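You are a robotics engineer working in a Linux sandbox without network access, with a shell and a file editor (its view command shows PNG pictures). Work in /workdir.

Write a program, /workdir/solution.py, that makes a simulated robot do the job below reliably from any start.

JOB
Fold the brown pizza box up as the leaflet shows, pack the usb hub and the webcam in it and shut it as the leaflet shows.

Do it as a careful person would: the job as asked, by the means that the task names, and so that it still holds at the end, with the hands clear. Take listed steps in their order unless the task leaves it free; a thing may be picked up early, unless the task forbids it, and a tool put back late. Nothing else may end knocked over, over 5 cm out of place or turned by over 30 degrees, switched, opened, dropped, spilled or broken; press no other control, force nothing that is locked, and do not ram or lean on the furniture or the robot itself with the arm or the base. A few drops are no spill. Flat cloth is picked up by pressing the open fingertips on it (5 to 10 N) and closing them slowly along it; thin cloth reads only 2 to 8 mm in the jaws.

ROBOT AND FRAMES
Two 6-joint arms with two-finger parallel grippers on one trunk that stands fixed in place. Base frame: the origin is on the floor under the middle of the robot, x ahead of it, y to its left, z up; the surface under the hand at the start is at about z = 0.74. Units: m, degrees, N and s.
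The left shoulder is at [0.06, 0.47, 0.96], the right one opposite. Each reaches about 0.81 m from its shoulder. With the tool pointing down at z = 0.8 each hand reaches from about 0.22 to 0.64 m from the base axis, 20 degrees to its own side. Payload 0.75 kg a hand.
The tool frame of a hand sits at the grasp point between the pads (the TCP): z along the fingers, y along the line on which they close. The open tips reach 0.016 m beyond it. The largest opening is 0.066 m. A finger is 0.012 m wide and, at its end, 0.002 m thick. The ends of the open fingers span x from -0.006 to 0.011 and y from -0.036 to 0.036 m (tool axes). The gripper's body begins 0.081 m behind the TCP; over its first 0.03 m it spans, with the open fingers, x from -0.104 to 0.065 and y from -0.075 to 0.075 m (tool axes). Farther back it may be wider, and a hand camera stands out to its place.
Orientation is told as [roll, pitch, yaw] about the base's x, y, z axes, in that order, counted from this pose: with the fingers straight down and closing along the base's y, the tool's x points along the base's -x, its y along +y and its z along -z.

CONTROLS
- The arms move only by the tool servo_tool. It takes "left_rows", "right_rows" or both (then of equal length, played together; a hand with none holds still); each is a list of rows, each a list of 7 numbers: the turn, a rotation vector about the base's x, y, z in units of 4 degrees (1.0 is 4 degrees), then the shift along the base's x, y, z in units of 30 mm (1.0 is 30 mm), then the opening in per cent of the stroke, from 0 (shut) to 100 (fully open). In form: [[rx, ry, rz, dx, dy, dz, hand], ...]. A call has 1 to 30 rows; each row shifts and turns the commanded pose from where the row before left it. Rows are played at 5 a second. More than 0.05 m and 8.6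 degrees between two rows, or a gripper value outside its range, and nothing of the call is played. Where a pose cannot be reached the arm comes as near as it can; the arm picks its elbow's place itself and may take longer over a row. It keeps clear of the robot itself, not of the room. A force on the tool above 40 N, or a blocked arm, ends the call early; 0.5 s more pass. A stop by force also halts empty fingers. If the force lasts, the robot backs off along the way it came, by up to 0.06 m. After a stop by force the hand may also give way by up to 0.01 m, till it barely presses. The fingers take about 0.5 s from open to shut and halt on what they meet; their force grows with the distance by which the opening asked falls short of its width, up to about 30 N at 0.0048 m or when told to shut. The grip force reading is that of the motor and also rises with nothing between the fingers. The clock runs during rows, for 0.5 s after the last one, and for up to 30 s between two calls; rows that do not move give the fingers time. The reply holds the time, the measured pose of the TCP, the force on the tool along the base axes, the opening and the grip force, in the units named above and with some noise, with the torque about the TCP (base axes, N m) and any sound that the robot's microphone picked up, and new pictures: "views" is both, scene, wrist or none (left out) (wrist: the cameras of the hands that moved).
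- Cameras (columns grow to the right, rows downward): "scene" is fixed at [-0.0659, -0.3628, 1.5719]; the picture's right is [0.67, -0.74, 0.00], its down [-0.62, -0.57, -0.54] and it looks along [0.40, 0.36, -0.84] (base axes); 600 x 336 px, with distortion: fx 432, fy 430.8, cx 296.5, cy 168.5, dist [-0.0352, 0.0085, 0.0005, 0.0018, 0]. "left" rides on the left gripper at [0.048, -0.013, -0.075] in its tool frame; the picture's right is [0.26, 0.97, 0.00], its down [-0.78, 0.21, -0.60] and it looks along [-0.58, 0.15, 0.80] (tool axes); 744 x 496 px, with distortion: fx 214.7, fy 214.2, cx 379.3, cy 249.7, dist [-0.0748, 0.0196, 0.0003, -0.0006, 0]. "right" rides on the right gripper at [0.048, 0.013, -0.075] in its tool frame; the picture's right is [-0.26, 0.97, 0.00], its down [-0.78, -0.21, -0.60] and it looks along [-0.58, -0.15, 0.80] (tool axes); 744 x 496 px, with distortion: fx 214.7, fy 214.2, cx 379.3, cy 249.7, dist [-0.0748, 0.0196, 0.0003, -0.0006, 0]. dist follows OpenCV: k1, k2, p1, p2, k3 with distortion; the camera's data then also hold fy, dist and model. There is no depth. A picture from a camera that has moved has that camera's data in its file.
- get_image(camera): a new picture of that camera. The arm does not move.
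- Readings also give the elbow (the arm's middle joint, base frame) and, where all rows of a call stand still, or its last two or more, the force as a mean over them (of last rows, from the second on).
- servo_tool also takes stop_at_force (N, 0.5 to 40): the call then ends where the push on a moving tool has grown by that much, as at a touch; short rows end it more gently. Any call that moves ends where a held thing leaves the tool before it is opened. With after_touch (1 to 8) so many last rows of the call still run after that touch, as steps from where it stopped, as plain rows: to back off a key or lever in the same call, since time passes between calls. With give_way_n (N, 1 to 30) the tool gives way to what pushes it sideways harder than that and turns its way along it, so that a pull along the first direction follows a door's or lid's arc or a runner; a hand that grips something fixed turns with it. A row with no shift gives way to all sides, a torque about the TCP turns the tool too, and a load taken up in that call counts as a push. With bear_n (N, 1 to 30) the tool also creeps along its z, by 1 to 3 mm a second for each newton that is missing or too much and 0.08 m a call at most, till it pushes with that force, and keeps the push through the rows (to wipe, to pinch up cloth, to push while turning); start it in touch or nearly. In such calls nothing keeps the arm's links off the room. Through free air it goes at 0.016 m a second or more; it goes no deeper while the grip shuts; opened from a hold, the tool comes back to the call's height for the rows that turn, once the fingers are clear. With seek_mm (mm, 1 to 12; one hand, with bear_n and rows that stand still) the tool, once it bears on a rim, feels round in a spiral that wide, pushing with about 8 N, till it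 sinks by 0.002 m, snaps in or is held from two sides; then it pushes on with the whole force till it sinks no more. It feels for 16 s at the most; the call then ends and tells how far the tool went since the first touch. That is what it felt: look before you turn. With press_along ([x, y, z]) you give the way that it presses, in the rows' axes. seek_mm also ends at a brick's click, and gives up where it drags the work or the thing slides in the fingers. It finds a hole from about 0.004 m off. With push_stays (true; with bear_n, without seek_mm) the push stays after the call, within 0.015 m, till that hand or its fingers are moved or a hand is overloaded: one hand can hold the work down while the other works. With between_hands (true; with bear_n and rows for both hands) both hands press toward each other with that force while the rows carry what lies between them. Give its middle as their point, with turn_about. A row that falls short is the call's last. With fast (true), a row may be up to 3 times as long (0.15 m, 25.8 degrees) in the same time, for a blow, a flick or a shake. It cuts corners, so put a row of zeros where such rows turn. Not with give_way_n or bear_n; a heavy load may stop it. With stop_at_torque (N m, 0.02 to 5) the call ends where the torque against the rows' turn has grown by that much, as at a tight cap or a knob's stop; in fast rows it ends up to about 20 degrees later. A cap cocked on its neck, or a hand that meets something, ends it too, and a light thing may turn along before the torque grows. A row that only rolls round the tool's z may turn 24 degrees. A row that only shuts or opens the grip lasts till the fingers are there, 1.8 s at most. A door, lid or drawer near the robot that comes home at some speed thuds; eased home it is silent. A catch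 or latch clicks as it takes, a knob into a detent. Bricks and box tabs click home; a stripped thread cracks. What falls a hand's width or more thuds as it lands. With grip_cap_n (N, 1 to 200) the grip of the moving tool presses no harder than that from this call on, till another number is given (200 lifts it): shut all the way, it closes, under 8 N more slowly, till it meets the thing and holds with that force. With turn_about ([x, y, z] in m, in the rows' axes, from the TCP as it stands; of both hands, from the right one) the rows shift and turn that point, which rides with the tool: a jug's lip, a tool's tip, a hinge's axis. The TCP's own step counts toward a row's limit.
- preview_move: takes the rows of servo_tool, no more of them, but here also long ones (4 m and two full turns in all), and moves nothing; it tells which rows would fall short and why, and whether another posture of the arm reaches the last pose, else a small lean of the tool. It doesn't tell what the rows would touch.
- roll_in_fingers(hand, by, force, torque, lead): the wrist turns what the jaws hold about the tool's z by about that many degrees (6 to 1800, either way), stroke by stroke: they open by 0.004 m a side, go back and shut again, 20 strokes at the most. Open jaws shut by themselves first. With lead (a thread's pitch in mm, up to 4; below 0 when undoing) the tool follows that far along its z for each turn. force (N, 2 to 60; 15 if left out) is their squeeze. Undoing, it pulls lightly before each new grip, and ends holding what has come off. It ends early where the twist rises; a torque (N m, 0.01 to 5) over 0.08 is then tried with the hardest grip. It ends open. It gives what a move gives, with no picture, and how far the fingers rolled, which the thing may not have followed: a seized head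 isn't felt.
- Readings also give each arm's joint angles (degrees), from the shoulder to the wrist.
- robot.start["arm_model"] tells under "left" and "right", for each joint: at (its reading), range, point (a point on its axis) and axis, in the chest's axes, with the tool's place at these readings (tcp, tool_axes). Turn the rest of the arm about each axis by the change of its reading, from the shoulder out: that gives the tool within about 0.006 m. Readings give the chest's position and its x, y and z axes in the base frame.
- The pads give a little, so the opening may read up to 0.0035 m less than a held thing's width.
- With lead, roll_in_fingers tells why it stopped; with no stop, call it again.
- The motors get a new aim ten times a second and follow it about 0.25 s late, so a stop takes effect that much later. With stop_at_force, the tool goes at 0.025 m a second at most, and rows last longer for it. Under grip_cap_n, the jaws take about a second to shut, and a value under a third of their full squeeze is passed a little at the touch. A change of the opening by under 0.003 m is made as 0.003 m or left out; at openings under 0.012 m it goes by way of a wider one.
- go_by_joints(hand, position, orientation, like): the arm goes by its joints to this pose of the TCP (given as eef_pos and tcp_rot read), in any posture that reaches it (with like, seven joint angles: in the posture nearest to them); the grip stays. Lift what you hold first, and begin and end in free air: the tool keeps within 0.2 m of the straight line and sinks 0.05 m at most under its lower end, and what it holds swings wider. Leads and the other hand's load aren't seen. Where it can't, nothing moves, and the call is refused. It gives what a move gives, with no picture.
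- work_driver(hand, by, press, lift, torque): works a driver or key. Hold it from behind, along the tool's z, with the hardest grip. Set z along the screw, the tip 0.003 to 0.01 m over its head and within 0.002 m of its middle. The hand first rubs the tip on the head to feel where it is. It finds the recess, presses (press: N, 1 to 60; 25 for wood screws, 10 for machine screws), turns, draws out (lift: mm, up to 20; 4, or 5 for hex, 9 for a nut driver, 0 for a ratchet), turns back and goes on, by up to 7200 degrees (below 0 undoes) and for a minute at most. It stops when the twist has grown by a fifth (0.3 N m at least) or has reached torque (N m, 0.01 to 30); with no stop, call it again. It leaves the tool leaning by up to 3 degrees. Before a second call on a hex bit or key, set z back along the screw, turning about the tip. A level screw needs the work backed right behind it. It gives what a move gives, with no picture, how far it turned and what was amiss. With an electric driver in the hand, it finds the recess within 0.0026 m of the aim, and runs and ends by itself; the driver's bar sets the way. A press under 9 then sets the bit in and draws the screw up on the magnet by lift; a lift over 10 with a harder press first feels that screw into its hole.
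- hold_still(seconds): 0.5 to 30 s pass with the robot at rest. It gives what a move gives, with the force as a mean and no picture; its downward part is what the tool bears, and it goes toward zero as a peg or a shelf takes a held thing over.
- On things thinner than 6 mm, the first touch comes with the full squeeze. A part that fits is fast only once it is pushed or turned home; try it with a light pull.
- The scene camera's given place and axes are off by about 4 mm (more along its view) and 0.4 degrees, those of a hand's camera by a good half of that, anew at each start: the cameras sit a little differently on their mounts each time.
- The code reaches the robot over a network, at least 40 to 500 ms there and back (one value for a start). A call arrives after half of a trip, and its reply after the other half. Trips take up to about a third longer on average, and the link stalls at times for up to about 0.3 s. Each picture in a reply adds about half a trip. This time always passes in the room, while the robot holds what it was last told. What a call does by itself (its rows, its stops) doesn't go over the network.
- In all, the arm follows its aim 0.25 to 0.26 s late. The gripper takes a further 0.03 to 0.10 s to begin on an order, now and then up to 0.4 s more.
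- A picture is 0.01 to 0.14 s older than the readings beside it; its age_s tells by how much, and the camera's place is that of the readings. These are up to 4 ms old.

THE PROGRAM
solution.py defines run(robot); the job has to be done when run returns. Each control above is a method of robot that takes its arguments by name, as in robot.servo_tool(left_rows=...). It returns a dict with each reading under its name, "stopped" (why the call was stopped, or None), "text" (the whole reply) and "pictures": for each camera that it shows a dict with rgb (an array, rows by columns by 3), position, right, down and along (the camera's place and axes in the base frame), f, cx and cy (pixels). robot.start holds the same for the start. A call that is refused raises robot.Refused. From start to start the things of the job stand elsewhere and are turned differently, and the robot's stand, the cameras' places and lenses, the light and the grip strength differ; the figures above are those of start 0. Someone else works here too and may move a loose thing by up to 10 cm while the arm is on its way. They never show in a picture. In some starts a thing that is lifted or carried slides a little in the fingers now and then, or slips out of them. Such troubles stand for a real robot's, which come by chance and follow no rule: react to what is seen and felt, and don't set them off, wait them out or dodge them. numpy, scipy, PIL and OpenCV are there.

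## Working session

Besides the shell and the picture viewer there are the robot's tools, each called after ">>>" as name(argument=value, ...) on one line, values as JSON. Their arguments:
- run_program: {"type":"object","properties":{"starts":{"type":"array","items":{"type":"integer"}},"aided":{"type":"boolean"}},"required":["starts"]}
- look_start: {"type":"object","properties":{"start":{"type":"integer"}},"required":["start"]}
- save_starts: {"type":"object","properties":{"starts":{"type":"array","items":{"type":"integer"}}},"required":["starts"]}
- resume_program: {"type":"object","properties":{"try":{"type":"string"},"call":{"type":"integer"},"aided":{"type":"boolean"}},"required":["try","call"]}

Start 0 reads:
clock: 0.0
left_eef_pos: [0.3479, 0.0558, 1.0141]
left_tcp_rot: [0.8, 0.6, -0.3]
left_contact_force: [-0.8, 0.4, -0.2]
left_moment: [0.0, 0.05, -0.03]
left_gripper_width: 0.0661
left_gripper_force: 0.0
left_joint angles: [55.2, 32.1, 0.0, 52.0, 0.0, 96.9, 54.9]
left_elbow: [0.1799, 0.2982, 1.1829]
right_eef_pos: [0.406, -0.2777, 0.9844]
right_tcp_rot: [-0.3, 0.7, 0.1]
right_contact_force: [0.2, 0.1, 1.1]
right_moment: [0.01, 0.03, 0.02]
right_gripper_width: 0.0661
right_gripper_force: 0.1
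right_joint angles: [29.0, 8.9, 0.0, 93.2, 0.1, 78.7, 28.8]
right_elbow: [0.152, -0.4187, 1.247]
chest position: [-0.0001, 0.0001, 0.9599]
chest axes: [[1.0, -0.0002, 0.0], [0.0002, 1.0, 0.0], [0.0, 0.0, 1.0]]
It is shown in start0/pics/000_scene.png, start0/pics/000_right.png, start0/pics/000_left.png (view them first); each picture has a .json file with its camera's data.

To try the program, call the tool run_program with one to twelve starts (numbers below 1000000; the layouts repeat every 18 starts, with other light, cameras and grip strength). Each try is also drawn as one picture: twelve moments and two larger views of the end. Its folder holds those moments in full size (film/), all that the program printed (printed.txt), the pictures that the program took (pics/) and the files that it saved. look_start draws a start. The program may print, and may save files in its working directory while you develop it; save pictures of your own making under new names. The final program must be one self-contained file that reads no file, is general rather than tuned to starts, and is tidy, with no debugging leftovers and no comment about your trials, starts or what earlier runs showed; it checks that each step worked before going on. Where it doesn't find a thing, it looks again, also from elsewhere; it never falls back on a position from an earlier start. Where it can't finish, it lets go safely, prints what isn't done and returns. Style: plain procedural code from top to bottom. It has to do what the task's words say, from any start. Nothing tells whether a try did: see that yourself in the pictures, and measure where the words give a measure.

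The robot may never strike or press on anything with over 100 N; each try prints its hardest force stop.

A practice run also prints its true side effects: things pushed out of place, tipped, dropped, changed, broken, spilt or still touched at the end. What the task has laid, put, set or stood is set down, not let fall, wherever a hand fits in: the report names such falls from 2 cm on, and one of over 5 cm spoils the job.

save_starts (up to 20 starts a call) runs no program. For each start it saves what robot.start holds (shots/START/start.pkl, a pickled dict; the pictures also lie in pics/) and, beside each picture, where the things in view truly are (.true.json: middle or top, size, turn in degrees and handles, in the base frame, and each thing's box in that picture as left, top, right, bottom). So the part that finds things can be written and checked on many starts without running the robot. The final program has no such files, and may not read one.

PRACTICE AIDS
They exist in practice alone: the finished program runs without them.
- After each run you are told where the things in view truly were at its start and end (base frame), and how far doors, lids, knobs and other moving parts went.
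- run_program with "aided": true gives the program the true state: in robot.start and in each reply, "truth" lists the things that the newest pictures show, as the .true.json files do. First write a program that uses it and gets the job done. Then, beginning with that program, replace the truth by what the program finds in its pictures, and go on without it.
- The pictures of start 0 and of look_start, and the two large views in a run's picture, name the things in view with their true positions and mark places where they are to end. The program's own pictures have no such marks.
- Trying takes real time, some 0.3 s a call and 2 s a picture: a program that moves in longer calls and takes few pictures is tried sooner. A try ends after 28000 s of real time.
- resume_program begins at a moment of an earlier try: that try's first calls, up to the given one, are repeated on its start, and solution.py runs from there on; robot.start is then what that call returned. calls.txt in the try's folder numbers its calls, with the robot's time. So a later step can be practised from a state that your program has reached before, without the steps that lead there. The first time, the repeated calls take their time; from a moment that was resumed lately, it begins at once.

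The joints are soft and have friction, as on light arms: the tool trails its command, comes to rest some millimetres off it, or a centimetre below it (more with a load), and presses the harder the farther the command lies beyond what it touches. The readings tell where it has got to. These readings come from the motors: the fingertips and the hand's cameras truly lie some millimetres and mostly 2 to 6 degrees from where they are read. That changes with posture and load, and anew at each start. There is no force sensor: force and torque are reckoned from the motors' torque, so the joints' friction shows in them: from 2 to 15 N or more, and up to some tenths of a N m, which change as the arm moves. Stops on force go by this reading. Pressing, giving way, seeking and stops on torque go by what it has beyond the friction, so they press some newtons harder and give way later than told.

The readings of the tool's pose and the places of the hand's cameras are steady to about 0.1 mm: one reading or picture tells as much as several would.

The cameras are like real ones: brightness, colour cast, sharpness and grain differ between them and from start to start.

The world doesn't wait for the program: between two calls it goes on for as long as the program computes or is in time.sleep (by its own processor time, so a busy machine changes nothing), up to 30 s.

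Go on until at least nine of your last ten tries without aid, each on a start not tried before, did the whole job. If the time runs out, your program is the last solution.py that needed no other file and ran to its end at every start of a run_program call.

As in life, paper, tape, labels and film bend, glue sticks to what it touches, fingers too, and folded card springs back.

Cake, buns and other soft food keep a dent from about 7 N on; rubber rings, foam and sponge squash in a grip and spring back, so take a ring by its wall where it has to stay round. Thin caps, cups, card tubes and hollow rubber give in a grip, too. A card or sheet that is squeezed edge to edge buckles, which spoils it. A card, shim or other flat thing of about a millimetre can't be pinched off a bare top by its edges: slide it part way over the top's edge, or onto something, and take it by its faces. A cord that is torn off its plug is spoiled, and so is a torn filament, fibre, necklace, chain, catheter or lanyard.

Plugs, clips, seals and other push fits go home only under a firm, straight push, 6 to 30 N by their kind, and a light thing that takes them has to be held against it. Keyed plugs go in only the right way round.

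```bash
cd /workdir; ls -laR . | head -50; cat start0/pics/*.json; nproc; free -g; python3 -c "import cv2, scipy, numpy; print(cv2.__version__, scipy.__version__, numpy.__version__)"
```

```text
.:
total 16
drwxr-xr-x  4 agent agent 4096 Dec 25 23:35 .
drwxr-xr-x 22 root  root  4096 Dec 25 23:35 ..
drwxr-xr-x  2 agent agent 4096 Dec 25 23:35 pics
drwxr-xr-x  3 agent agent 4096 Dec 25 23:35 start0

./pics:
total 8
drwxr-xr-x 2 agent agent 4096 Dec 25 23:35 .
drwxr-xr-x 4 agent agent 4096 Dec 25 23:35 ..

./start0:
total 12
drwxr-xr-x 3 agent agent 4096 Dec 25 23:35 .
drwxr-xr-x 4 agent agent 4096 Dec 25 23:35 ..
drwxr-xr-x 2 agent agent 4096 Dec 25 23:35 pics

./start0/pics:
total 1296
drwxr-xr-x 2 agent agent   4096 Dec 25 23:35 .
drwxr-xr-x 3 agent agent   4096 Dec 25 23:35 ..
-rw-r--r-- 1 agent agent    276 Jan  1  1970 000_left.json
-rw-r--r-- 1 agent agent 553279 Jan  1  1970 000_left.png
-rw-r--r-- 1 agent agent    278 Jan  1  1970 000_right.json
-rw-r--r-- 1 agent agent 464500 Jan  1  1970 000_right.png
-rw-r--r-- 1 agent agent    275 Jan  1  1970 000_scene.json
-rw-r--r-- 1 agent agent 282472 Jan  1  1970 000_scene.png
{"position": [0.2996, 0.0422, 1.0889], "right": [-0.251, 0.9679, 0.0153], "down": [0.7828, 0.1936, 0.5914], "along": [0.5695, 0.1605, -0.8062], "f": 214.7, "cx": 379.3, "cy": 249.7, "fy": 214.2, "dist": [-0.0748, 0.0196, 0.0003, -0.0006, 0], "model": "radial", "age_s": 0.031}{"position": [0.359, -0.2644, 1.0597], "right": [0.2541, 0.9672, -0.0088], "down": [0.784, -0.2006, 0.5874], "along": [0.5663, -0.1562, -0.8093], "f": 214.7, "cx": 379.3, "cy": 249.7, "fy": 214.2, "dist": [-0.0748, 0.0196, 0.0003, -0.0006, 0], "model": "radial", "age_s": 0.025}{"position": [-0.0659, -0.3628, 1.5719], "right": [0.6739, -0.7388, 0.0], "down": [-0.6212, -0.5666, -0.5414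], "along": [0.4, 0.3648, -0.8408], "f": 432.0, "cx": 296.5, "cy": 168.5, "fy": 430.8, "dist": [-0.0352, 0.0085, 0.0005, 0.0018, 0], "model": "radial", "age_s": 0.039}2
               total        used        free      shared  buff/cache   available
Mem:               3           0           3           0           0           3
Swap:              0           0           0
4.12.0 1.16.1 2.3.5
```

View /workdir/start0/pics/000_scene.png

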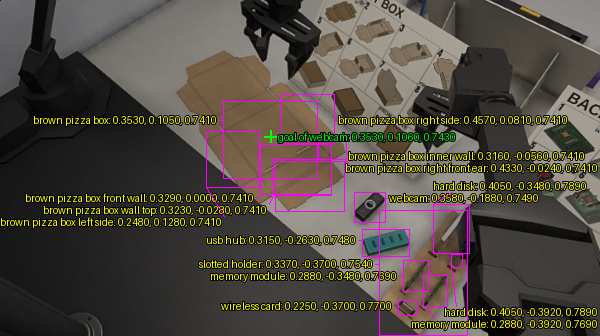

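View /workdir/start0/pics/000_right.png

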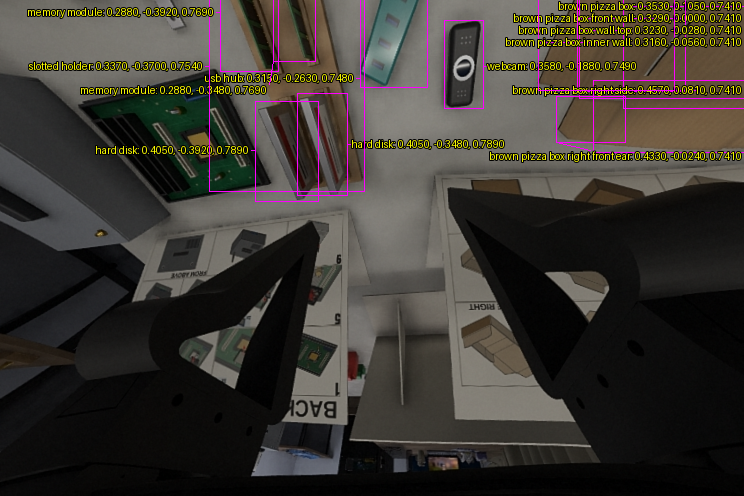

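View /workdir/start0/pics/000_left.png

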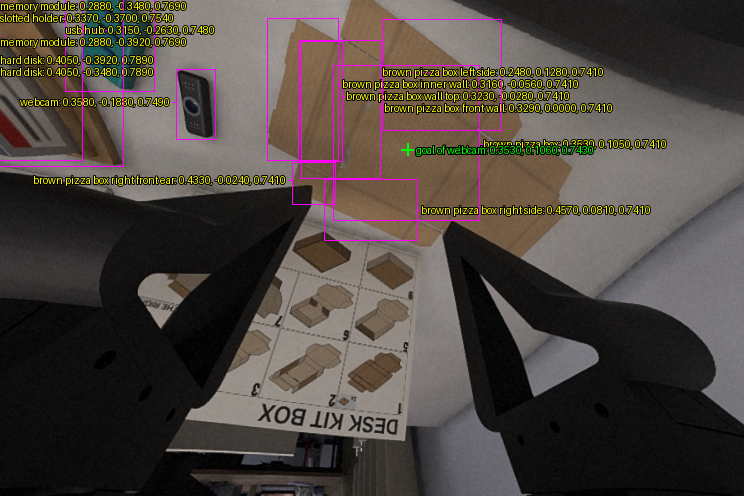

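>>> save_starts(starts=[0,1,2,3,4,5,6,7,8,9,10,11,12,13,14,15,16,17])

```text
shots/0: start.pkl, pics/000_scene.true.json, pics/000_right.true.json, pics/000_left.true.json
shots/1: start.pkl, pics/000_scene.true.json, pics/000_right.true.json, pics/000_left.true.json
shots/2: start.pkl, pics/000_scene.true.json, pics/000_right.true.json, pics/000_left.true.json
shots/3: start.pkl, pics/000_scene.true.json, pics/000_right.true.json, pics/000_left.true.json
shots/4: start.pkl, pics/000_scene.true.json, pics/000_right.true.json, pics/000_left.true.json
shots/5: start.pkl, pics/000_scene.true.json, pics/000_right.true.json, pics/000_left.true.json
shots/6: start.pkl, pics/000_scene.true.json, pics/000_right.true.json, pics/000_left.true.json
shots/7: start.pkl, pics/000_scene.true.json, pics/000_right.true.json, pics/000_left.true.json
shots/8: start.pkl, pics/000_scene.true.json, pics/000_right.true.json, pics/000_left.true.json
shots/9: start.pkl, pics/000_scene.true.json, pics/000_right.true.json, pics/000_left.true.json
shots/10: start.pkl, pics/000_scene.true.json, pics/000_right.true.json, pics/000_left.true.json
shots/11: start.pkl, pics/000_scene.true.json, pics/000_right.true.json, pics/000_left.true.json
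shots/12: start.pkl, pics/000_scene.true.json, pics/000_right.true.json, pics/000_left.true.json
shots/13: start.pkl, pics/000_scene.true.json, pics/000_right.true.json, pics/000_left.true.json
shots/14: start.pkl, pics/000_scene.true.json, pics/000_right.true.json, pics/000_left.true.json
shots/15: start.pkl, pics/000_scene.true.json, pics/000_right.true.json, pics/000_left.true.json
shots/16: start.pkl, pics/000_scene.true.json, pics/000_right.true.json, pics/000_left.true.json
shots/17: start.pkl, pics/000_scene.true.json, pics/000_right.true.json, pics/000_left.true.json
```

>>> look_start(start=1)

```text
clock: 0.0
left_eef_pos: [0.3774, 0.2805, 0.9926]
left_tcp_rot: [0.4, 0.8, -0.2]
left_contact_force: [0.4, -0.1, 0.4]
left_moment: [-0.02, -0.04, 0.01]
left_gripper_width: 0.066
left_gripper_force: 0.1
left_joint angles: [30.8, 3.9, 0.0, 98.3, 0.1, 78.8, 30.6]
left_elbow: [0.1281, 0.429, 1.2548]
right_eef_pos: [0.278, -0.0769, 1.0471]
right_tcp_rot: [-0.8, 0.4, 0.3]
right_contact_force: [0.9, -0.8, 0.8]
right_moment: [-0.03, 0.03, -0.03]
right_gripper_width: 0.066
right_gripper_force: 0.0
right_joint angles: [61.0, 18.9, 0.0, 66.9, 0.0, 95.1, 60.7]
right_elbow: [0.1342, -0.3361, 1.2251]
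chest position: [-0.0001, 0.0, 0.9599]
chest axes: [[1.0, 0.0, 0.0], [0.0, 1.0, 0.0], [0.0, 0.0, 1.0]]
pictures: runs/002_start1/pics/000_scene.png, runs/002_start1/pics/000_right.png, runs/002_start1/pics/000_left.png
```

```bash
cd /workdir; ls -R shots/0; cat shots/0/pics/000_scene.true.json; echo; python3 -c "
import pickle
d=pickle.load(open('shots/0/start.pkl','rb'))
for k,v in d.items():
    if k=='pictures':
        for c,p in v.items(): print(c,{a:(b.shape if a=='rgb' else b) for a,b in p.items()})
    else: print(k,':',v)
"
```

```text
shots/0:
pics
start.pkl

shots/0/pics:
000_left.json
000_left.png
000_left.true.json
000_right.json
000_right.png
000_right.true.json
000_scene.json
000_scene.png
000_scene.true.json
{"time_s": 0.0, "things": [{"name": "brown pizza box", "centre": [0.353, 0.105, 0.741], "size": [0.163, 0.163, 0.003], "yaw": -13.0, "tilt": 0, "foot_top_z": [0.74, 0.743], "box": [223, 101, 317, 178]}, {"name": "usb hub", "centre": [0.315, -0.263, 0.748], "size": [0.09, 0.034, 0.017], "yaw": 147.0, "tilt": 0, "foot_top_z": [0.74, 0.757], "box": [362, 229, 409, 256]}, {"name": "brown pizza box inside", "top": [0.353, 0.106, 0.743], "size": [0.136, 0.126], "yaw": -13.0}, {"name": "webcam", "centre": [0.358, -0.188, 0.749], "size": [0.074, 0.03, 0.019], "yaw": -3.0, "tilt": 0, "foot_top_z": [0.74, 0.759], "box": [354, 192, 385, 222]}, {"name": "hard disk", "centre": [0.405, -0.348, 0.789], "size": [0.01, 0.1, 0.07], "yaw": -90.0, "tilt": 0, "foot_top_z": [0.754, 0.824], "box": [433, 204, 469, 253]}, {"name": "hard disk", "centre": [0.405, -0.392, 0.789], "size": [0.01, 0.1, 0.07], "yaw": -90.0, "tilt": 0, "foot_top_z": [0.754, 0.824], "box": [451, 254, 462, 267]}, {"name": "memory module", "centre": [0.288, -0.348, 0.769], "size": [0.004, 0.07, 0.03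], "yaw": -90.0, "tilt": 0, "foot_top_z": [0.754, 0.784], "box": [403, 260, 428, 291]}, {"name": "slotted holder", "centre": [0.337, -0.37, 0.754], "size": [0.09, 0.265, 0.028], "yaw": -90.0, "tilt": 0, "foot_top_z": [0.74, 0.768], "box": [379, 210, 467, 335]}, {"name": "memory module", "centre": [0.288, -0.392, 0.769], "size": [0.004, 0.07, 0.03], "yaw": -90.0, "tilt": 0, "foot_top_z": [0.754, 0.784], "box": [423, 275, 447, 306]}, {"name": "brown pizza box front wall", "centre": [0.329, 0.0, 0.741], "moves": "turns", "axis": [-0.97, 0.22, 0.0], "pivot": [0.335, 0.025, 0.741], "now": -0.0, "shut_open": [90.0, 0.0], "box": [260, 144, 331, 194]}, {"name": "brown pizza box wall top", "centre": [0.323, -0.028, 0.741], "moves": "turns", "axis": [-0.97, 0.22, 0.0], "pivot": [0.323, -0.025, 0.741], "now": -0.0, "shut_open": [90.0, 0.0], "box": [273, 159, 331, 195]}, {"name": "brown pizza box right side", "centre": [0.457, 0.081, 0.741], "moves": "turns", "axis": [-0.22, -0.97, 0.0], "pivot": [0.432, 0.086, 0.741], "now": -0.0, "shut_open": [90.0, 0.0], "box": [281, 94, 334, 143]}, {"name": "wireless card", "centre": [0.225, -0.37, 0.77], "size": [0.03, 0.004, 0.032], "yaw": -90.0, "tilt": 0, "foot_top_z": [0.754, 0.786], "box": [398, 300, 416, 315]}, {"name": "brown pizza box right front ear", "centre": [0.433, -0.024, 0.741], "handles": [[0.424, -0.045, 0.741]], "moves": "turns", "axis": [-0.97, 0.22, 0.0], "pivot": [0.441, 0.004, 0.741], "now": -0.0, "shut_open": [90.0, 0.0], "box": [318, 134, 346, 159]}, {"name": "brown pizza box inner wall", "centre": [0.316, -0.056, 0.741], "handles": [[0.312, -0.073, 0.741]], "moves": "turns", "axis": [-0.97, 0.22, 0.0], "pivot": [0.322, -0.031, 0.741], "now": -0.0, "shut_open": [90.0, 0.0], "box": [275, 161, 344, 211]}, {"name": "brown pizza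 box left side", "centre": [0.248, 0.128, 0.741], "moves": "turns", "axis": [0.22, 0.97, 0.0], "pivot": [0.273, 0.123, 0.741], "now": -0.0, "shut_open": [90.0, 0.0], "box": [206, 131, 259, 187]}]}
stopped : None
text : clock: 0.0
left_eef_pos: [0.3479, 0.0558, 1.0141]
left_tcp_rot: [0.8, 0.6, -0.3]
left_contact_force: [-0.8, 0.4, -0.2]
left_moment: [0.0, 0.05, -0.03]
left_gripper_width: 0.0661
left_gripper_force: 0.0
left_joint angles: [55.2, 32.1, 0.0, 52.0, 0.0, 96.9, 54.9]
left_elbow: [0.1799, 0.2982, 1.1829]
right_eef_pos: [0.406, -0.2777, 0.9844]
right_tcp_rot: [-0.3, 0.7, 0.1]
right_contact_force: [0.2, 0.1, 1.1]
right_moment: [0.01, 0.03, 0.02]
right_gripper_width: 0.0661
right_gripper_force: 0.1
right_joint angles: [29.0, 8.9, 0.0, 93.2, 0.1, 78.7, 28.8]
right_elbow: [0.152, -0.4187, 1.247]
chest position: [-0.0001, 0.0001, 0.9599]
chest axes: [[1.0, -0.0002, 0.0], [0.0002, 1.0, 0.0], [0.0, 0.0, 1.0]]
clock : 0.0
left_eef_pos : [0.3479, 0.0558, 1.0141]
left_tcp_rot : [0.8, 0.6, -0.3]
left_contact_force : [-0.8, 0.4, -0.2]
left_moment : [0.0, 0.05, -0.03]
left_gripper_width : 0.0661
left_gripper_force : 0.0
left_joint angles : [55.2, 32.1, 0.0, 52.0, 0.0, 96.9, 54.9]
left_elbow : [0.1799, 0.2982, 1.1829]
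right_eef_pos : [0.406, -0.2777, 0.9844]
right_tcp_rot : [-0.3, 0.7, 0.1]
right_contact_force : [0.2, 0.1, 1.1]
right_moment : [0.01, 0.03, 0.02]
right_gripper_width : 0.0661
right_gripper_force : 0.1
right_joint angles : [29.0, 8.9, 0.0, 93.2, 0.1, 78.7, 28.8]
right_elbow : [0.152, -0.4187, 1.247]
chest position : [-0.0001, 0.0001, 0.9599]
chest axes : [[1.0, -0.0002, 0.0], [0.0002, 1.0, 0.0], [0.0, 0.0, 1.0]]
scene {'position': array([-0.0659, -0.3628,  1.5719]), 'right': array([ 0.6739, -0.7388,  0.    ]), 'down': array([-0.6212, -0.5666, -0.5414]), 'along': array([ 0.4   ,  0.3648, -0.8408]), 'f': 432.0, 'cx': 296.5, 'cy': 168.5, 'fy': 430.8, 'dist': array([-0.0352,  0.0085,  0.0005,  0.0018,  0.    ]), 'model': 'radial', 'age_s': 0.039, 'rgb': (336, 600, 3)}
right {'position': array([ 0.359 , -0.2644,  1.0597]), 'right': array([ 0.2541,  0.9672, -0.0088]), 'down': array([ 0.784 , -0.2006,  0.5874]), 'along': array([ 0.5663, -0.1562, -0.8093]), 'f': 214.7, 'cx': 379.3, 'cy': 249.7, 'fy': 214.2, 'dist': array([-0.0748,  0.0196,  0.0003, -0.0006,  0.    ]), 'model': 'radial', 'age_s': 0.025, 'rgb': (496, 744, 3)}
left {'position': array([0.2996, 0.0422, 1.0889]), 'right': array([-0.251 ,  0.9679,  0.0153]), 'down': array([0.7828, 0.1936, 0.5914]), 'along': array([ 0.5695,  0.1605, -0.8062]), 'f': 214.7, 'cx': 379.3, 'cy': 249.7, 'fy': 214.2, 'dist': array([-0.0748,  0.0196,  0.0003, -0.0006,  0.    ]), 'model': 'radial', 'age_s': 0.031, 'rgb': (496, 744, 3)}
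arm_model : {'left': {'at': [55.19, 32.05, 0.0, 52.02, 0.03, 96.94, 54.86], 'range': [[-175.0, 175.0], [-104.0, 70.0], [0.0, 0.0], [2.0, 178.0], [-175.0, 175.0], [-105.0, 126.0], [-175.0, 175.0]], 'point': [[0.06, 0.47, -0.048], [0.06, 0.47, 0.0], [0.06, 0.47, 0.0], [0.1797, 0.2978, 0.2227], [0.2932, 0.1345, 0.2433], [0.35, 0.0528, 0.2537], [0.3489, 0.0543, 0.149]], 'axis': [[0.0, 0.0, -1.0], [0.8211, 0.5708, 0.0], [0.0, 0.0, 0.0], [0.8211, 0.5708, 0.0], [-0.5677, 0.8167, -0.1034], [0.8211, 0.5708, -0.0004], [0.0104, -0.0141, 0.9998]], 'slides': [False, False, False, False, False, False, False], 'tcp': [0.348, 0.0557, 0.054], 'tool_axes': [[-0.9999, 0.005, 0.0097], [0.0052, 0.9999, 0.0141], [-0.0096, 0.0141, -0.9999]]}, 'right': {'at': [29.0, 8.95, 0.0, 93.17, 0.15, 78.71, 28.81], 'range': [[-175.0, 175.0], [-104.0, 70.0], [0.0, 0.0], [2.0, 178.0], [-175.0, 175.0], [-105.0, 126.0], [-175.0, 175.0]], 'point': [[0.06, -0.47, -0.048], [0.06, -0.47, 0.0], [0.06, -0.47, 0.0], [0.1523, -0.4189, 0.2871], [0.3233, -0.3241, 0.2451], [0.4088, -0.2767, 0.2241], [0.4073, -0.2772, 0.1194]], 'axis': [[0.0, 0.0, 1.0], [-0.4848, 0.8746, 0.0], [0.0, 0.0, 0.0], [-0.4848, 0.8746, 0.0], [0.8552, 0.474, -0.2099], [-0.4843, 0.8749, 0.0025], [-0.0139, -0.0048, -0.9999]], 'slides': [False, False, False, False, False, False, False], 'tcp': [0.4061, -0.2776, 0.0244], 'tool_axes': [[-0.9999, -0.0019, 0.0131], [-0.002, 1.0, -0.0047], [-0.0131, -0.0048, -0.9999]]}}
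```

```bash
cd /workdir; mkdir -p my; python3 -c "
import cv2, numpy as np
for part in range(2):
    ims=[]
    for s in range(part*9,part*9+9):
        im=cv2.imread(f'shots/{s}/pics/000_scene.png'); cv2.putText(im,str(s),(5,25),0,0.9,(0,255,255),2); ims.append(im)
    cv2.imwrite(f'my/scenes{part}.png',np.vstack([np.hstack(ims[i*3:i*3+3]) for i in range(3)]))
"
```

```text
(no output)
```

View /workdir/my/scenes0.png

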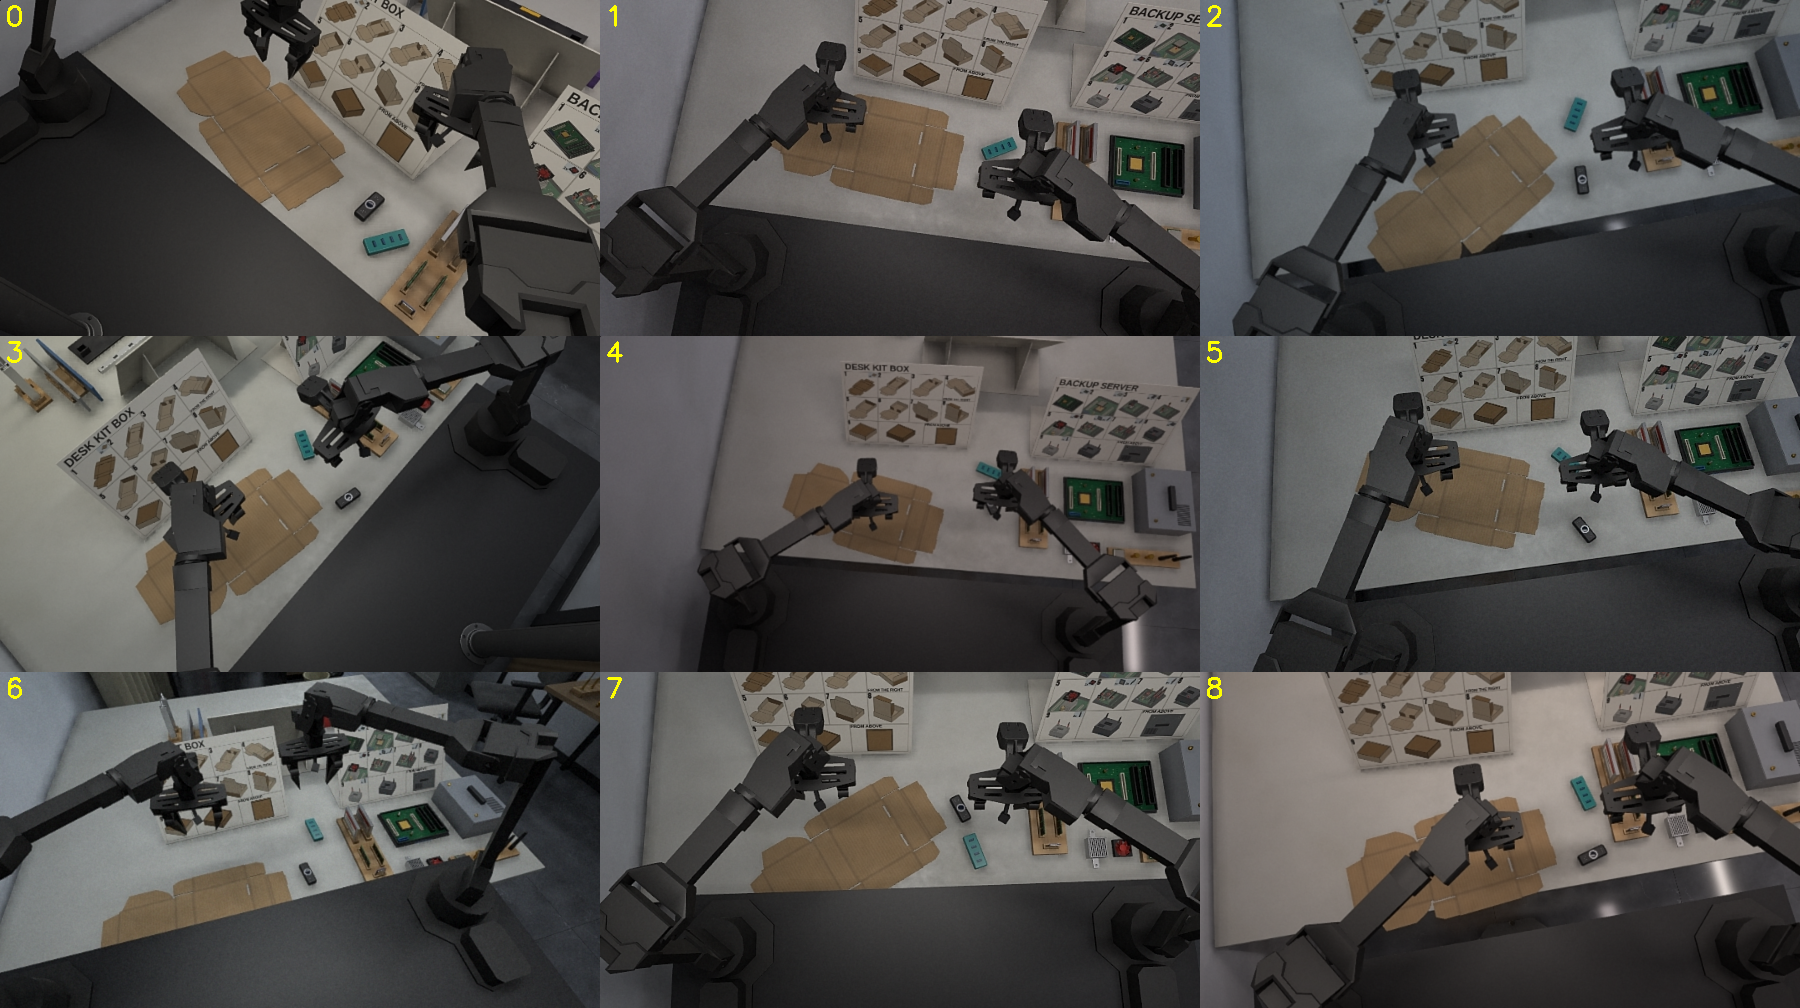

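View /workdir/my/scenes1.png

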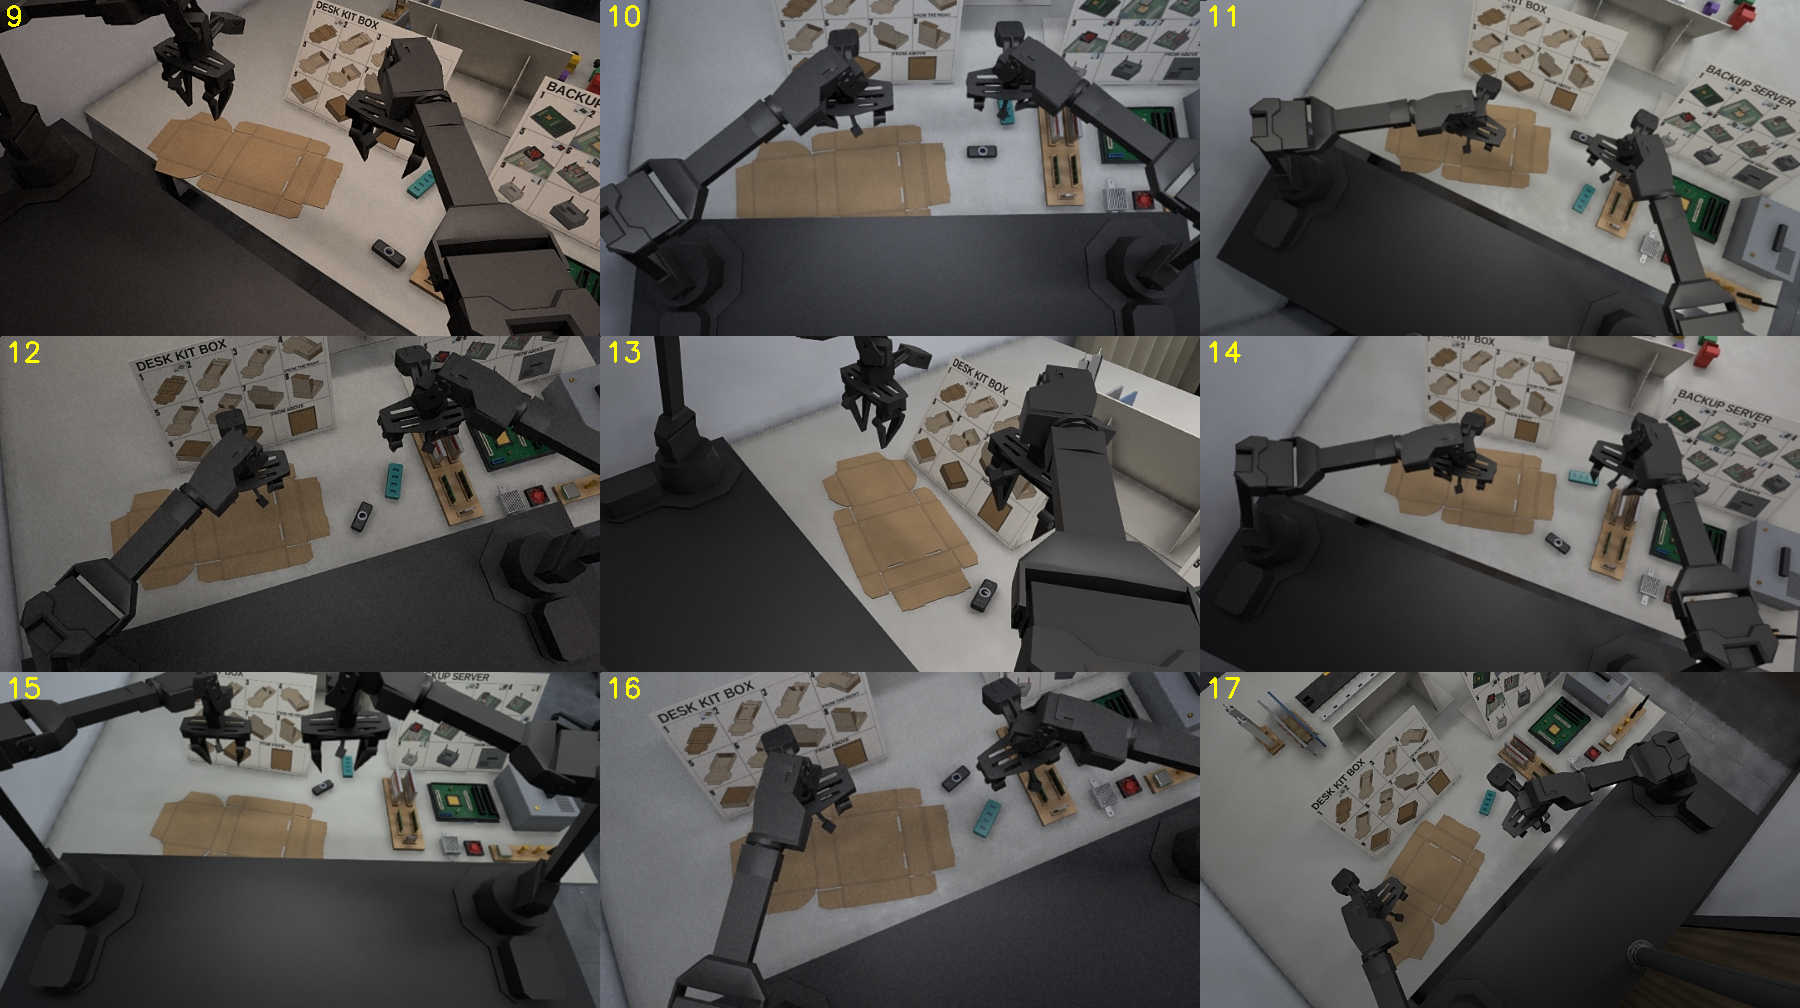

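```bash
cd /workdir; python3 -c "
import json,glob
for s in range(18):
    seen={}
    for f in glob.glob(f'shots/{s}/pics/*.true.json'):
        for t in json.load(open(f))['things']:
            seen[t['name']]=t
    print(s, [(n[:8], seen[n]['centre'], seen[n]['yaw'], seen[n]['size']) for n in ['brown pizza box','usb hub','webcam'] if n in seen])
    if s in (1,15,9):
        for n,t in seen.items():
            if 'pizza' in n: print('   ',{k:v for k,v in t.items() if k!='box'})
"
python3 -c "
import json,glob
names=set()
for f in glob.glob('/workdir/shots/*/pics/*.true.json'):
    for t in json.load(open(f))['things']: names.add(t['name'])
print(sorted(names))"
```

```text
0 [('brown pi', [0.353, 0.105, 0.741], -13.0, [0.163, 0.163, 0.003]), ('usb hub', [0.315, -0.263, 0.748], 147.0, [0.09, 0.034, 0.017]), ('webcam', [0.358, -0.188, 0.749], -3.0, [0.074, 0.03, 0.019])]
1 [('brown pi', [0.391, 0.166, 0.741], -5.0, [0.163, 0.163, 0.003]), ('usb hub', [0.425, -0.123, 0.748], -62.0, [0.09, 0.034, 0.017]), ('webcam', [0.338, -0.114, 0.749], -91.0, [0.074, 0.03, 0.019])]
    {'name': 'brown pizza box', 'centre': [0.391, 0.166, 0.741], 'size': [0.163, 0.163, 0.003], 'yaw': -5.0, 'tilt': 0, 'foot_top_z': [0.74, 0.743]}
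    {'name': 'brown pizza box inside', 'top': [0.391, 0.168, 0.743], 'size': [0.136, 0.126], 'yaw': -5.0}
    {'name': 'brown pizza box back wall', 'centre': [0.4, 0.273, 0.741], 'moves': 'turns', 'axis': [1.0, -0.09, 0.0], 'pivot': [0.398, 0.247, 0.741], 'now': -0.0, 'shut_open': [90.0, 0.0]}
    {'name': 'brown pizza box left back ear', 'centre': [0.293, 0.282, 0.741], 'handles': [[0.305, 0.303, 0.741]], 'moves': 'turns', 'axis': [1.0, -0.09, 0.0], 'pivot': [0.29, 0.253, 0.741], 'now': 0.0, 'shut_open': [90.0, 0.0]}
    {'name': 'brown pizza box lid', 'centre': [0.409, 0.374, 0.741], 'moves': 'turns', 'axis': [1.0, -0.09, 0.0], 'pivot': [0.402, 0.298, 0.741], 'now': 0.0, 'shut_open': [90.0, 0.0]}
    {'name': 'brown pizza box left lid wing', 'centre': [0.313, 0.386, 0.741], 'handles': [[0.299, 0.399, 0.741]], 'moves': 'turns', 'axis': [0.09, 1.0, 0.0], 'pivot': [0.332, 0.381, 0.741], 'now': 0.0, 'shut_open': [90.0, 0.0]}
    {'name': 'brown pizza box right back ear', 'centre': [0.507, 0.263, 0.741], 'handles': [[0.504, 0.285, 0.741]], 'moves': 'turns', 'axis': [1.0, -0.09, 0.0], 'pivot': [0.505, 0.235, 0.741], 'now': 0.0, 'shut_open': [90.0, 0.0]}
    {'name': 'brown pizza box left side', 'centre': [0.284, 0.175, 0.741], 'moves': 'turns', 'axis': [0.09, 1.0, 0.0], 'pivot': [0.309, 0.173, 0.741], 'now': -0.0, 'shut_open': [90.0, 0.0]}
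    {'name': 'brown pizza box right lid wing', 'centre': [0.506, 0.369, 0.741], 'handles': [[0.522, 0.38, 0.741]], 'moves': 'turns', 'axis': [-0.09, -1.0, 0.0], 'pivot': [0.486, 0.368, 0.741], 'now': 0.0, 'shut_open': [90.0, 0.0]}
    {'name': 'brown pizza box right side', 'centre': [0.497, 0.157, 0.741], 'moves': 'turns', 'axis': [-0.09, -1.0, 0.0], 'pivot': [0.472, 0.159, 0.741], 'now': -0.0, 'shut_open': [90.0, 0.0]}
    {'name': 'brown pizza box lid flap', 'centre': [0.417, 0.471, 0.741], 'handles': [[0.419, 0.485, 0.741]], 'moves': 'turns', 'axis': [1.0, -0.09, 0.0], 'pivot': [0.416, 0.451, 0.741], 'now': 0.0, 'shut_open': [90.0, 0.0]}
    {'name': 'brown pizza box inner wall', 'centre': [0.376, 0.002, 0.741], 'handles': [[0.375, -0.015, 0.741]], 'moves': 'turns', 'axis': [-1.0, 0.09, 0.0], 'pivot': [0.378, 0.027, 0.741], 'now': -0.0, 'shut_open': [90.0, 0.0]}
    {'name': 'brown pizza box front wall', 'centre': [0.381, 0.059, 0.741], 'moves': 'turns', 'axis': [-1.0, 0.09, 0.0], 'pivot': [0.384, 0.085, 0.741], 'now': -0.0, 'shut_open': [90.0, 0.0]}
    {'name': 'brown pizza box left front ear', 'centre': [0.275, 0.068, 0.741], 'handles': [[0.283, 0.045, 0.741]], 'moves': 'turns', 'axis': [-1.0, 0.09, 0.0], 'pivot': [0.276, 0.098, 0.741], 'now': -0.0, 'shut_open': [90.0, 0.0]}
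2 [('brown pi', [0.356, 0.144, 0.741], 30.0, [0.163, 0.163, 0.003]), ('usb hub', [0.488, -0.127, 0.748], 148.0, [0.09, 0.034, 0.017]), ('webcam', [0.315, -0.104, 0.749], -5.0, [0.074, 0.03, 0.019])]
3 [('brown pi', [0.389, 0.125, 0.741], -10.0, [0.163, 0.163, 0.003]), ('usb hub', [0.444, -0.16, 0.748], 149.0, [0.09, 0.034, 0.017]), ('webcam', [0.245, -0.113, 0.749], 78.0, [0.074, 0.03, 0.019])]
4 [('brown pi', [0.371, 0.121, 0.741], -11.0, [0.163, 0.163, 0.003]), ('usb hub', [0.552, -0.225, 0.748], 70.0, [0.09, 0.034, 0.017]), ('webcam', [0.439, -0.227, 0.749], 26.0, [0.074, 0.03, 0.019])]
5 [('brown pi', [0.435, 0.238, 0.741], -20.0, [0.163, 0.163, 0.003]), ('usb hub', [0.498, -0.037, 0.748], -140.0, [0.09, 0.034, 0.017]), ('webcam', [0.294, -0.046, 0.749], -152.0, [0.074, 0.03, 0.019])]
6 [('brown pi', [0.241, 0.088, 0.741], 1.0, [0.163, 0.163, 0.003]), ('usb hub', [0.447, -0.237, 0.748], 4.0, [0.09, 0.034, 0.017]), ('webcam', [0.288, -0.167, 0.749], -172.0, [0.074, 0.03, 0.019])]
7 [('brown pi', [0.31, 0.145, 0.741], 29.0, [0.163, 0.163, 0.003]), ('usb hub', [0.27, -0.124, 0.748], -162.0, [0.09, 0.034, 0.017]), ('webcam', [0.385, -0.093, 0.749], -155.0, [0.074, 0.03, 0.019])]
8 [('brown pi', [0.382, 0.075, 0.741], 6.0, [0.163, 0.163, 0.003]), ('usb hub', [0.496, -0.224, 0.748], -167.0, [0.09, 0.034, 0.017]), ('webcam', [0.332, -0.21, 0.749], -74.0, [0.074, 0.03, 0.019])]
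9 [('brown pi', [0.425, 0.123, 0.741], 15.0, [0.163, 0.163, 0.003]), ('usb hub', [0.604, -0.237, 0.748], -11.0, [0.09, 0.034, 0.017]), ('webcam', [0.383, -0.26, 0.749], 84.0, [0.074, 0.03, 0.019])]
    {'name': 'brown pizza box', 'centre': [0.425, 0.123, 0.741], 'size': [0.163, 0.163, 0.003], 'yaw': 15.0, 'tilt': 0, 'foot_top_z': [0.74, 0.743]}
    {'name': 'brown pizza box inside', 'top': [0.425, 0.125, 0.743], 'size': [0.136, 0.126], 'yaw': 15.0}
    {'name': 'brown pizza box left side', 'centre': [0.322, 0.095, 0.741], 'moves': 'turns', 'axis': [-0.26, 0.96, 0.0], 'pivot': [0.346, 0.102, 0.741], 'now': -0.0, 'shut_open': [90.0, 0.0]}
    {'name': 'brown pizza box left back ear', 'centre': [0.294, 0.198, 0.741], 'handles': [[0.298, 0.222, 0.741]], 'moves': 'turns', 'axis': [0.96, 0.26, 0.0], 'pivot': [0.3, 0.17, 0.741], 'now': 0.0, 'shut_open': [90.0, 0.0]}
    {'name': 'brown pizza box left front ear', 'centre': [0.35, -0.009, 0.741], 'handles': [[0.366, -0.028, 0.741]], 'moves': 'turns', 'axis': [-0.96, -0.26, 0.0], 'pivot': [0.342, 0.019, 0.741], 'now': -0.0, 'shut_open': [90.0, 0.0]}
    {'name': 'brown pizza box inner wall', 'centre': [0.468, -0.036, 0.741], 'handles': [[0.473, -0.052, 0.741]], 'moves': 'turns', 'axis': [-0.96, -0.26, 0.0], 'pivot': [0.462, -0.011, 0.741], 'now': -0.0, 'shut_open': [90.0, 0.0]}
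    {'name': 'brown pizza box back wall', 'centre': [0.397, 0.227, 0.741], 'moves': 'turns', 'axis': [0.96, 0.26, 0.0], 'pivot': [0.403, 0.202, 0.741], 'now': -0.0, 'shut_open': [90.0, 0.0]}
    {'name': 'brown pizza box wall top', 'centre': [0.461, -0.008, 0.741], 'moves': 'turns', 'axis': [-0.96, -0.26, 0.0], 'pivot': [0.46, -0.005, 0.741], 'now': -0.0, 'shut_open': [90.0, 0.0]}
10 [('brown pi', [0.277, 0.1, 0.741], 5.0, [0.163, 0.163, 0.003]), ('usb hub', [0.457, -0.242, 0.748], -176.0, [0.09, 0.034, 0.017]), ('webcam', [0.341, -0.176, 0.749], 90.0, [0.074, 0.03, 0.019])]
11 [('brown pi', [0.4, 0.076, 0.741], 19.0, [0.163, 0.163, 0.003]), ('usb hub', [0.366, -0.26, 0.748], -6.0, [0.09, 0.034, 0.017]), ('webcam', [0.541, -0.183, 0.749], 93.0, [0.074, 0.03, 0.019])]
12 [('brown pi', [0.358, 0.087, 0.741], -5.0, [0.163, 0.163, 0.003]), ('usb hub', [0.35, -0.286, 0.748], -26.0, [0.09, 0.034, 0.017]), ('webcam', [0.286, -0.18, 0.749], -42.0, [0.074, 0.03, 0.019])]
13 [('brown pi', [0.385, 0.1, 0.741], -16.0, [0.163, 0.163, 0.003]), ('usb hub', [0.546, -0.163, 0.748], 32.0, [0.09, 0.034, 0.017]), ('webcam', [0.409, -0.135, 0.749], -159.0, [0.074, 0.03, 0.019])]
14 [('brown pi', [0.44, 0.017, 0.741], 12.0, [0.163, 0.163, 0.003]), ('usb hub', [0.568, -0.232, 0.748], -82.0, [0.09, 0.034, 0.017]), ('webcam', [0.344, -0.219, 0.749], 72.0, [0.074, 0.03, 0.019])]
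15 [('brown pi', [0.298, 0.111, 0.741], -8.0, [0.163, 0.163, 0.003]), ('usb hub', [0.57, -0.162, 0.748], 179.0, [0.09, 0.034, 0.017]), ('webcam', [0.474, -0.075, 0.749], -55.0, [0.074, 0.03, 0.019])]
    {'name': 'brown pizza box', 'centre': [0.298, 0.111, 0.741], 'size': [0.163, 0.163, 0.003], 'yaw': -8.0, 'tilt': 0, 'foot_top_z': [0.74, 0.743]}
    {'name': 'brown pizza box inside', 'top': [0.299, 0.113, 0.743], 'size': [0.136, 0.126], 'yaw': -8.0}
    {'name': 'brown pizza box right back ear', 'centre': [0.42, 0.201, 0.741], 'handles': [[0.419, 0.223, 0.741]], 'moves': 'turns', 'axis': [0.99, -0.15, 0.0], 'pivot': [0.416, 0.172, 0.741], 'now': 0.0, 'shut_open': [90.0, 0.0]}
    {'name': 'brown pizza box back wall', 'centre': [0.314, 0.217, 0.741], 'moves': 'turns', 'axis': [0.99, -0.15, 0.0], 'pivot': [0.31, 0.192, 0.741], 'now': -0.0, 'shut_open': [90.0, 0.0]}
    {'name': 'brown pizza box right side', 'centre': [0.404, 0.095, 0.741], 'moves': 'turns', 'axis': [-0.15, -0.99, 0.0], 'pivot': [0.379, 0.099, 0.741], 'now': -0.0, 'shut_open': [90.0, 0.0]}
    {'name': 'brown pizza box right lid wing', 'centre': [0.425, 0.307, 0.741], 'handles': [[0.442, 0.316, 0.741]], 'moves': 'turns', 'axis': [-0.15, -0.99, 0.0], 'pivot': [0.405, 0.307, 0.741], 'now': 0.0, 'shut_open': [90.0, 0.0]}
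    {'name': 'brown pizza box lid', 'centre': [0.329, 0.318, 0.741], 'moves': 'turns', 'axis': [0.99, -0.15, 0.0], 'pivot': [0.318, 0.242, 0.741], 'now': 0.0, 'shut_open': [90.0, 0.0]}
    {'name': 'brown pizza box left back ear', 'centre': [0.208, 0.232, 0.741], 'handles': [[0.222, 0.253, 0.741]], 'moves': 'turns', 'axis': [0.99, -0.15, 0.0], 'pivot': [0.203, 0.204, 0.741], 'now': 0.0, 'shut_open': [90.0, 0.0]}
    {'name': 'brown pizza box left side', 'centre': [0.192, 0.127, 0.741], 'moves': 'turns', 'axis': [0.15, 0.99, 0.0], 'pivot': [0.218, 0.123, 0.741], 'now': -0.0, 'shut_open': [90.0, 0.0]}
    {'name': 'brown pizza box right front ear', 'centre': [0.388, -0.011, 0.741], 'handles': [[0.381, -0.033, 0.741]], 'moves': 'turns', 'axis': [-0.99, 0.15, 0.0], 'pivot': [0.393, 0.018, 0.741], 'now': -0.0, 'shut_open': [90.0, 0.0]}
    {'name': 'brown pizza box front wall', 'centre': [0.282, 0.005, 0.741], 'moves': 'turns', 'axis': [-0.99, 0.15, 0.0], 'pivot': [0.286, 0.03, 0.741], 'now': -0.0, 'shut_open': [90.0, 0.0]}
    {'name': 'brown pizza box left lid wing', 'centre': [0.234, 0.335, 0.741], 'handles': [[0.221, 0.349, 0.741]], 'moves': 'turns', 'axis': [0.15, 0.99, 0.0], 'pivot': [0.253, 0.329, 0.741], 'now': 0.0, 'shut_open': [90.0, 0.0]}
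    {'name': 'brown pizza box inner wall', 'centre': [0.274, -0.052, 0.741], 'handles': [[0.271, -0.069, 0.741]], 'moves': 'turns', 'axis': [-0.99, 0.15, 0.0], 'pivot': [0.278, -0.027, 0.741], 'now': -0.0, 'shut_open': [90.0, 0.0]}
16 [('brown pi', [0.366, 0.171, 0.741], -14.0, [0.163, 0.163, 0.003]), ('usb hub', [0.323, -0.109, 0.748], 130.0, [0.09, 0.034, 0.017]), ('webcam', [0.442, -0.08, 0.749], -71.0, [0.074, 0.03, 0.019])]
17 [('brown pi', [0.442, 0.238, 0.741], 12.0, [0.163, 0.163, 0.003]), ('usb hub', [0.47, -0.063, 0.748], -67.0, [0.09, 0.034, 0.017]), ('webcam', [0.289, -0.14, 0.749], 91.0, [0.074, 0.03, 0.019])]
['brown pizza box', 'brown pizza box back wall', 'brown pizza box front wall', 'brown pizza box inner wall', 'brown pizza box inside', 'brown pizza box left back ear', 'brown pizza box left front ear', 'brown pizza box left lid wing', 'brown pizza box left side', 'brown pizza box lid', 'brown pizza box lid flap', 'brown pizza box right back ear', 'brown pizza box right front ear', 'brown pizza box right lid wing', 'brown pizza box right side', 'brown pizza box wall top', 'hard disk', 'leaflet', 'memory module', 'slotted holder', 'usb hub', 'webcam', 'wireless card']
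```

```bash
cd /workdir; python3 -c "
import json,glob
for s in range(18):
    seen=[]
    for f in glob.glob(f'shots/{s}/pics/*.true.json'):
        for t in json.load(open(f))['things']:
            if t['name'] in('leaflet','slotted holder'):
                t.pop('box')
                if t not in seen: seen.append(t)
    print(s,seen)
"
python3 -c "
import cv2
im=cv2.imread('/workdir/shots/4/pics/000_left.png'); im=cv2.rotate(im,cv2.ROTATE_180); cv2.imwrite('/workdir/my/a.png',cv2.resize(im,None,fx=2,fy=2,interpolation=cv2.INTER_CUBIC))"
```

```text
0 [{'name': 'slotted holder', 'centre': [0.337, -0.37, 0.754], 'size': [0.09, 0.265, 0.028], 'yaw': -90.0, 'tilt': 0, 'foot_top_z': [0.74, 0.768]}]
1 []
2 []
3 []
4 [{'name': 'slotted holder', 'centre': [0.437, -0.37, 0.754], 'size': [0.09, 0.265, 0.028], 'yaw': -90.0, 'tilt': 0, 'foot_top_z': [0.74, 0.768]}]
5 []
6 [{'name': 'leaflet', 'centre': [0.623, 0.042, 0.873], 'size': [0.42, 0.193, 0.265], 'yaw': -88.0, 'tilt': 0, 'foot_top_z': [0.74, 1.005]}]
7 [{'name': 'slotted holder', 'centre': [0.387, -0.32, 0.754], 'size': [0.09, 0.265, 0.028], 'yaw': -90.0, 'tilt': 0, 'foot_top_z': [0.74, 0.768]}]
8 []
9 [{'name': 'slotted holder', 'centre': [0.487, -0.37, 0.754], 'size': [0.09, 0.265, 0.028], 'yaw': -90.0, 'tilt': 0, 'foot_top_z': [0.74, 0.768]}]
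10 [{'name': 'slotted holder', 'centre': [0.337, -0.37, 0.754], 'size': [0.09, 0.265, 0.028], 'yaw': -90.0, 'tilt': 0, 'foot_top_z': [0.74, 0.768]}]
11 [{'name': 'slotted holder', 'centre': [0.438, -0.37, 0.754], 'size': [0.09, 0.265, 0.028], 'yaw': -90.0, 'tilt': 0, 'foot_top_z': [0.74, 0.768]}]
12 [{'name': 'leaflet', 'centre': [0.625, 0.015, 0.873], 'size': [0.42, 0.193, 0.265], 'yaw': -89.0, 'tilt': 0, 'foot_top_z': [0.74, 1.005]}]
13 []
14 [{'name': 'slotted holder', 'centre': [0.437, -0.37, 0.754], 'size': [0.09, 0.265, 0.028], 'yaw': -90.0, 'tilt': 0, 'foot_top_z': [0.74, 0.768]}]
15 [{'name': 'leaflet', 'centre': [0.655, 0.174, 0.873], 'size': [0.42, 0.193, 0.265], 'yaw': -100.0, 'tilt': 0, 'foot_top_z': [0.74, 1.005]}]
16 [{'name': 'leaflet', 'centre': [0.655, 0.259, 0.873], 'size': [0.42, 0.193, 0.265], 'yaw': -90.0, 'tilt': 0, 'foot_top_z': [0.74, 1.005]}]
17 []
```

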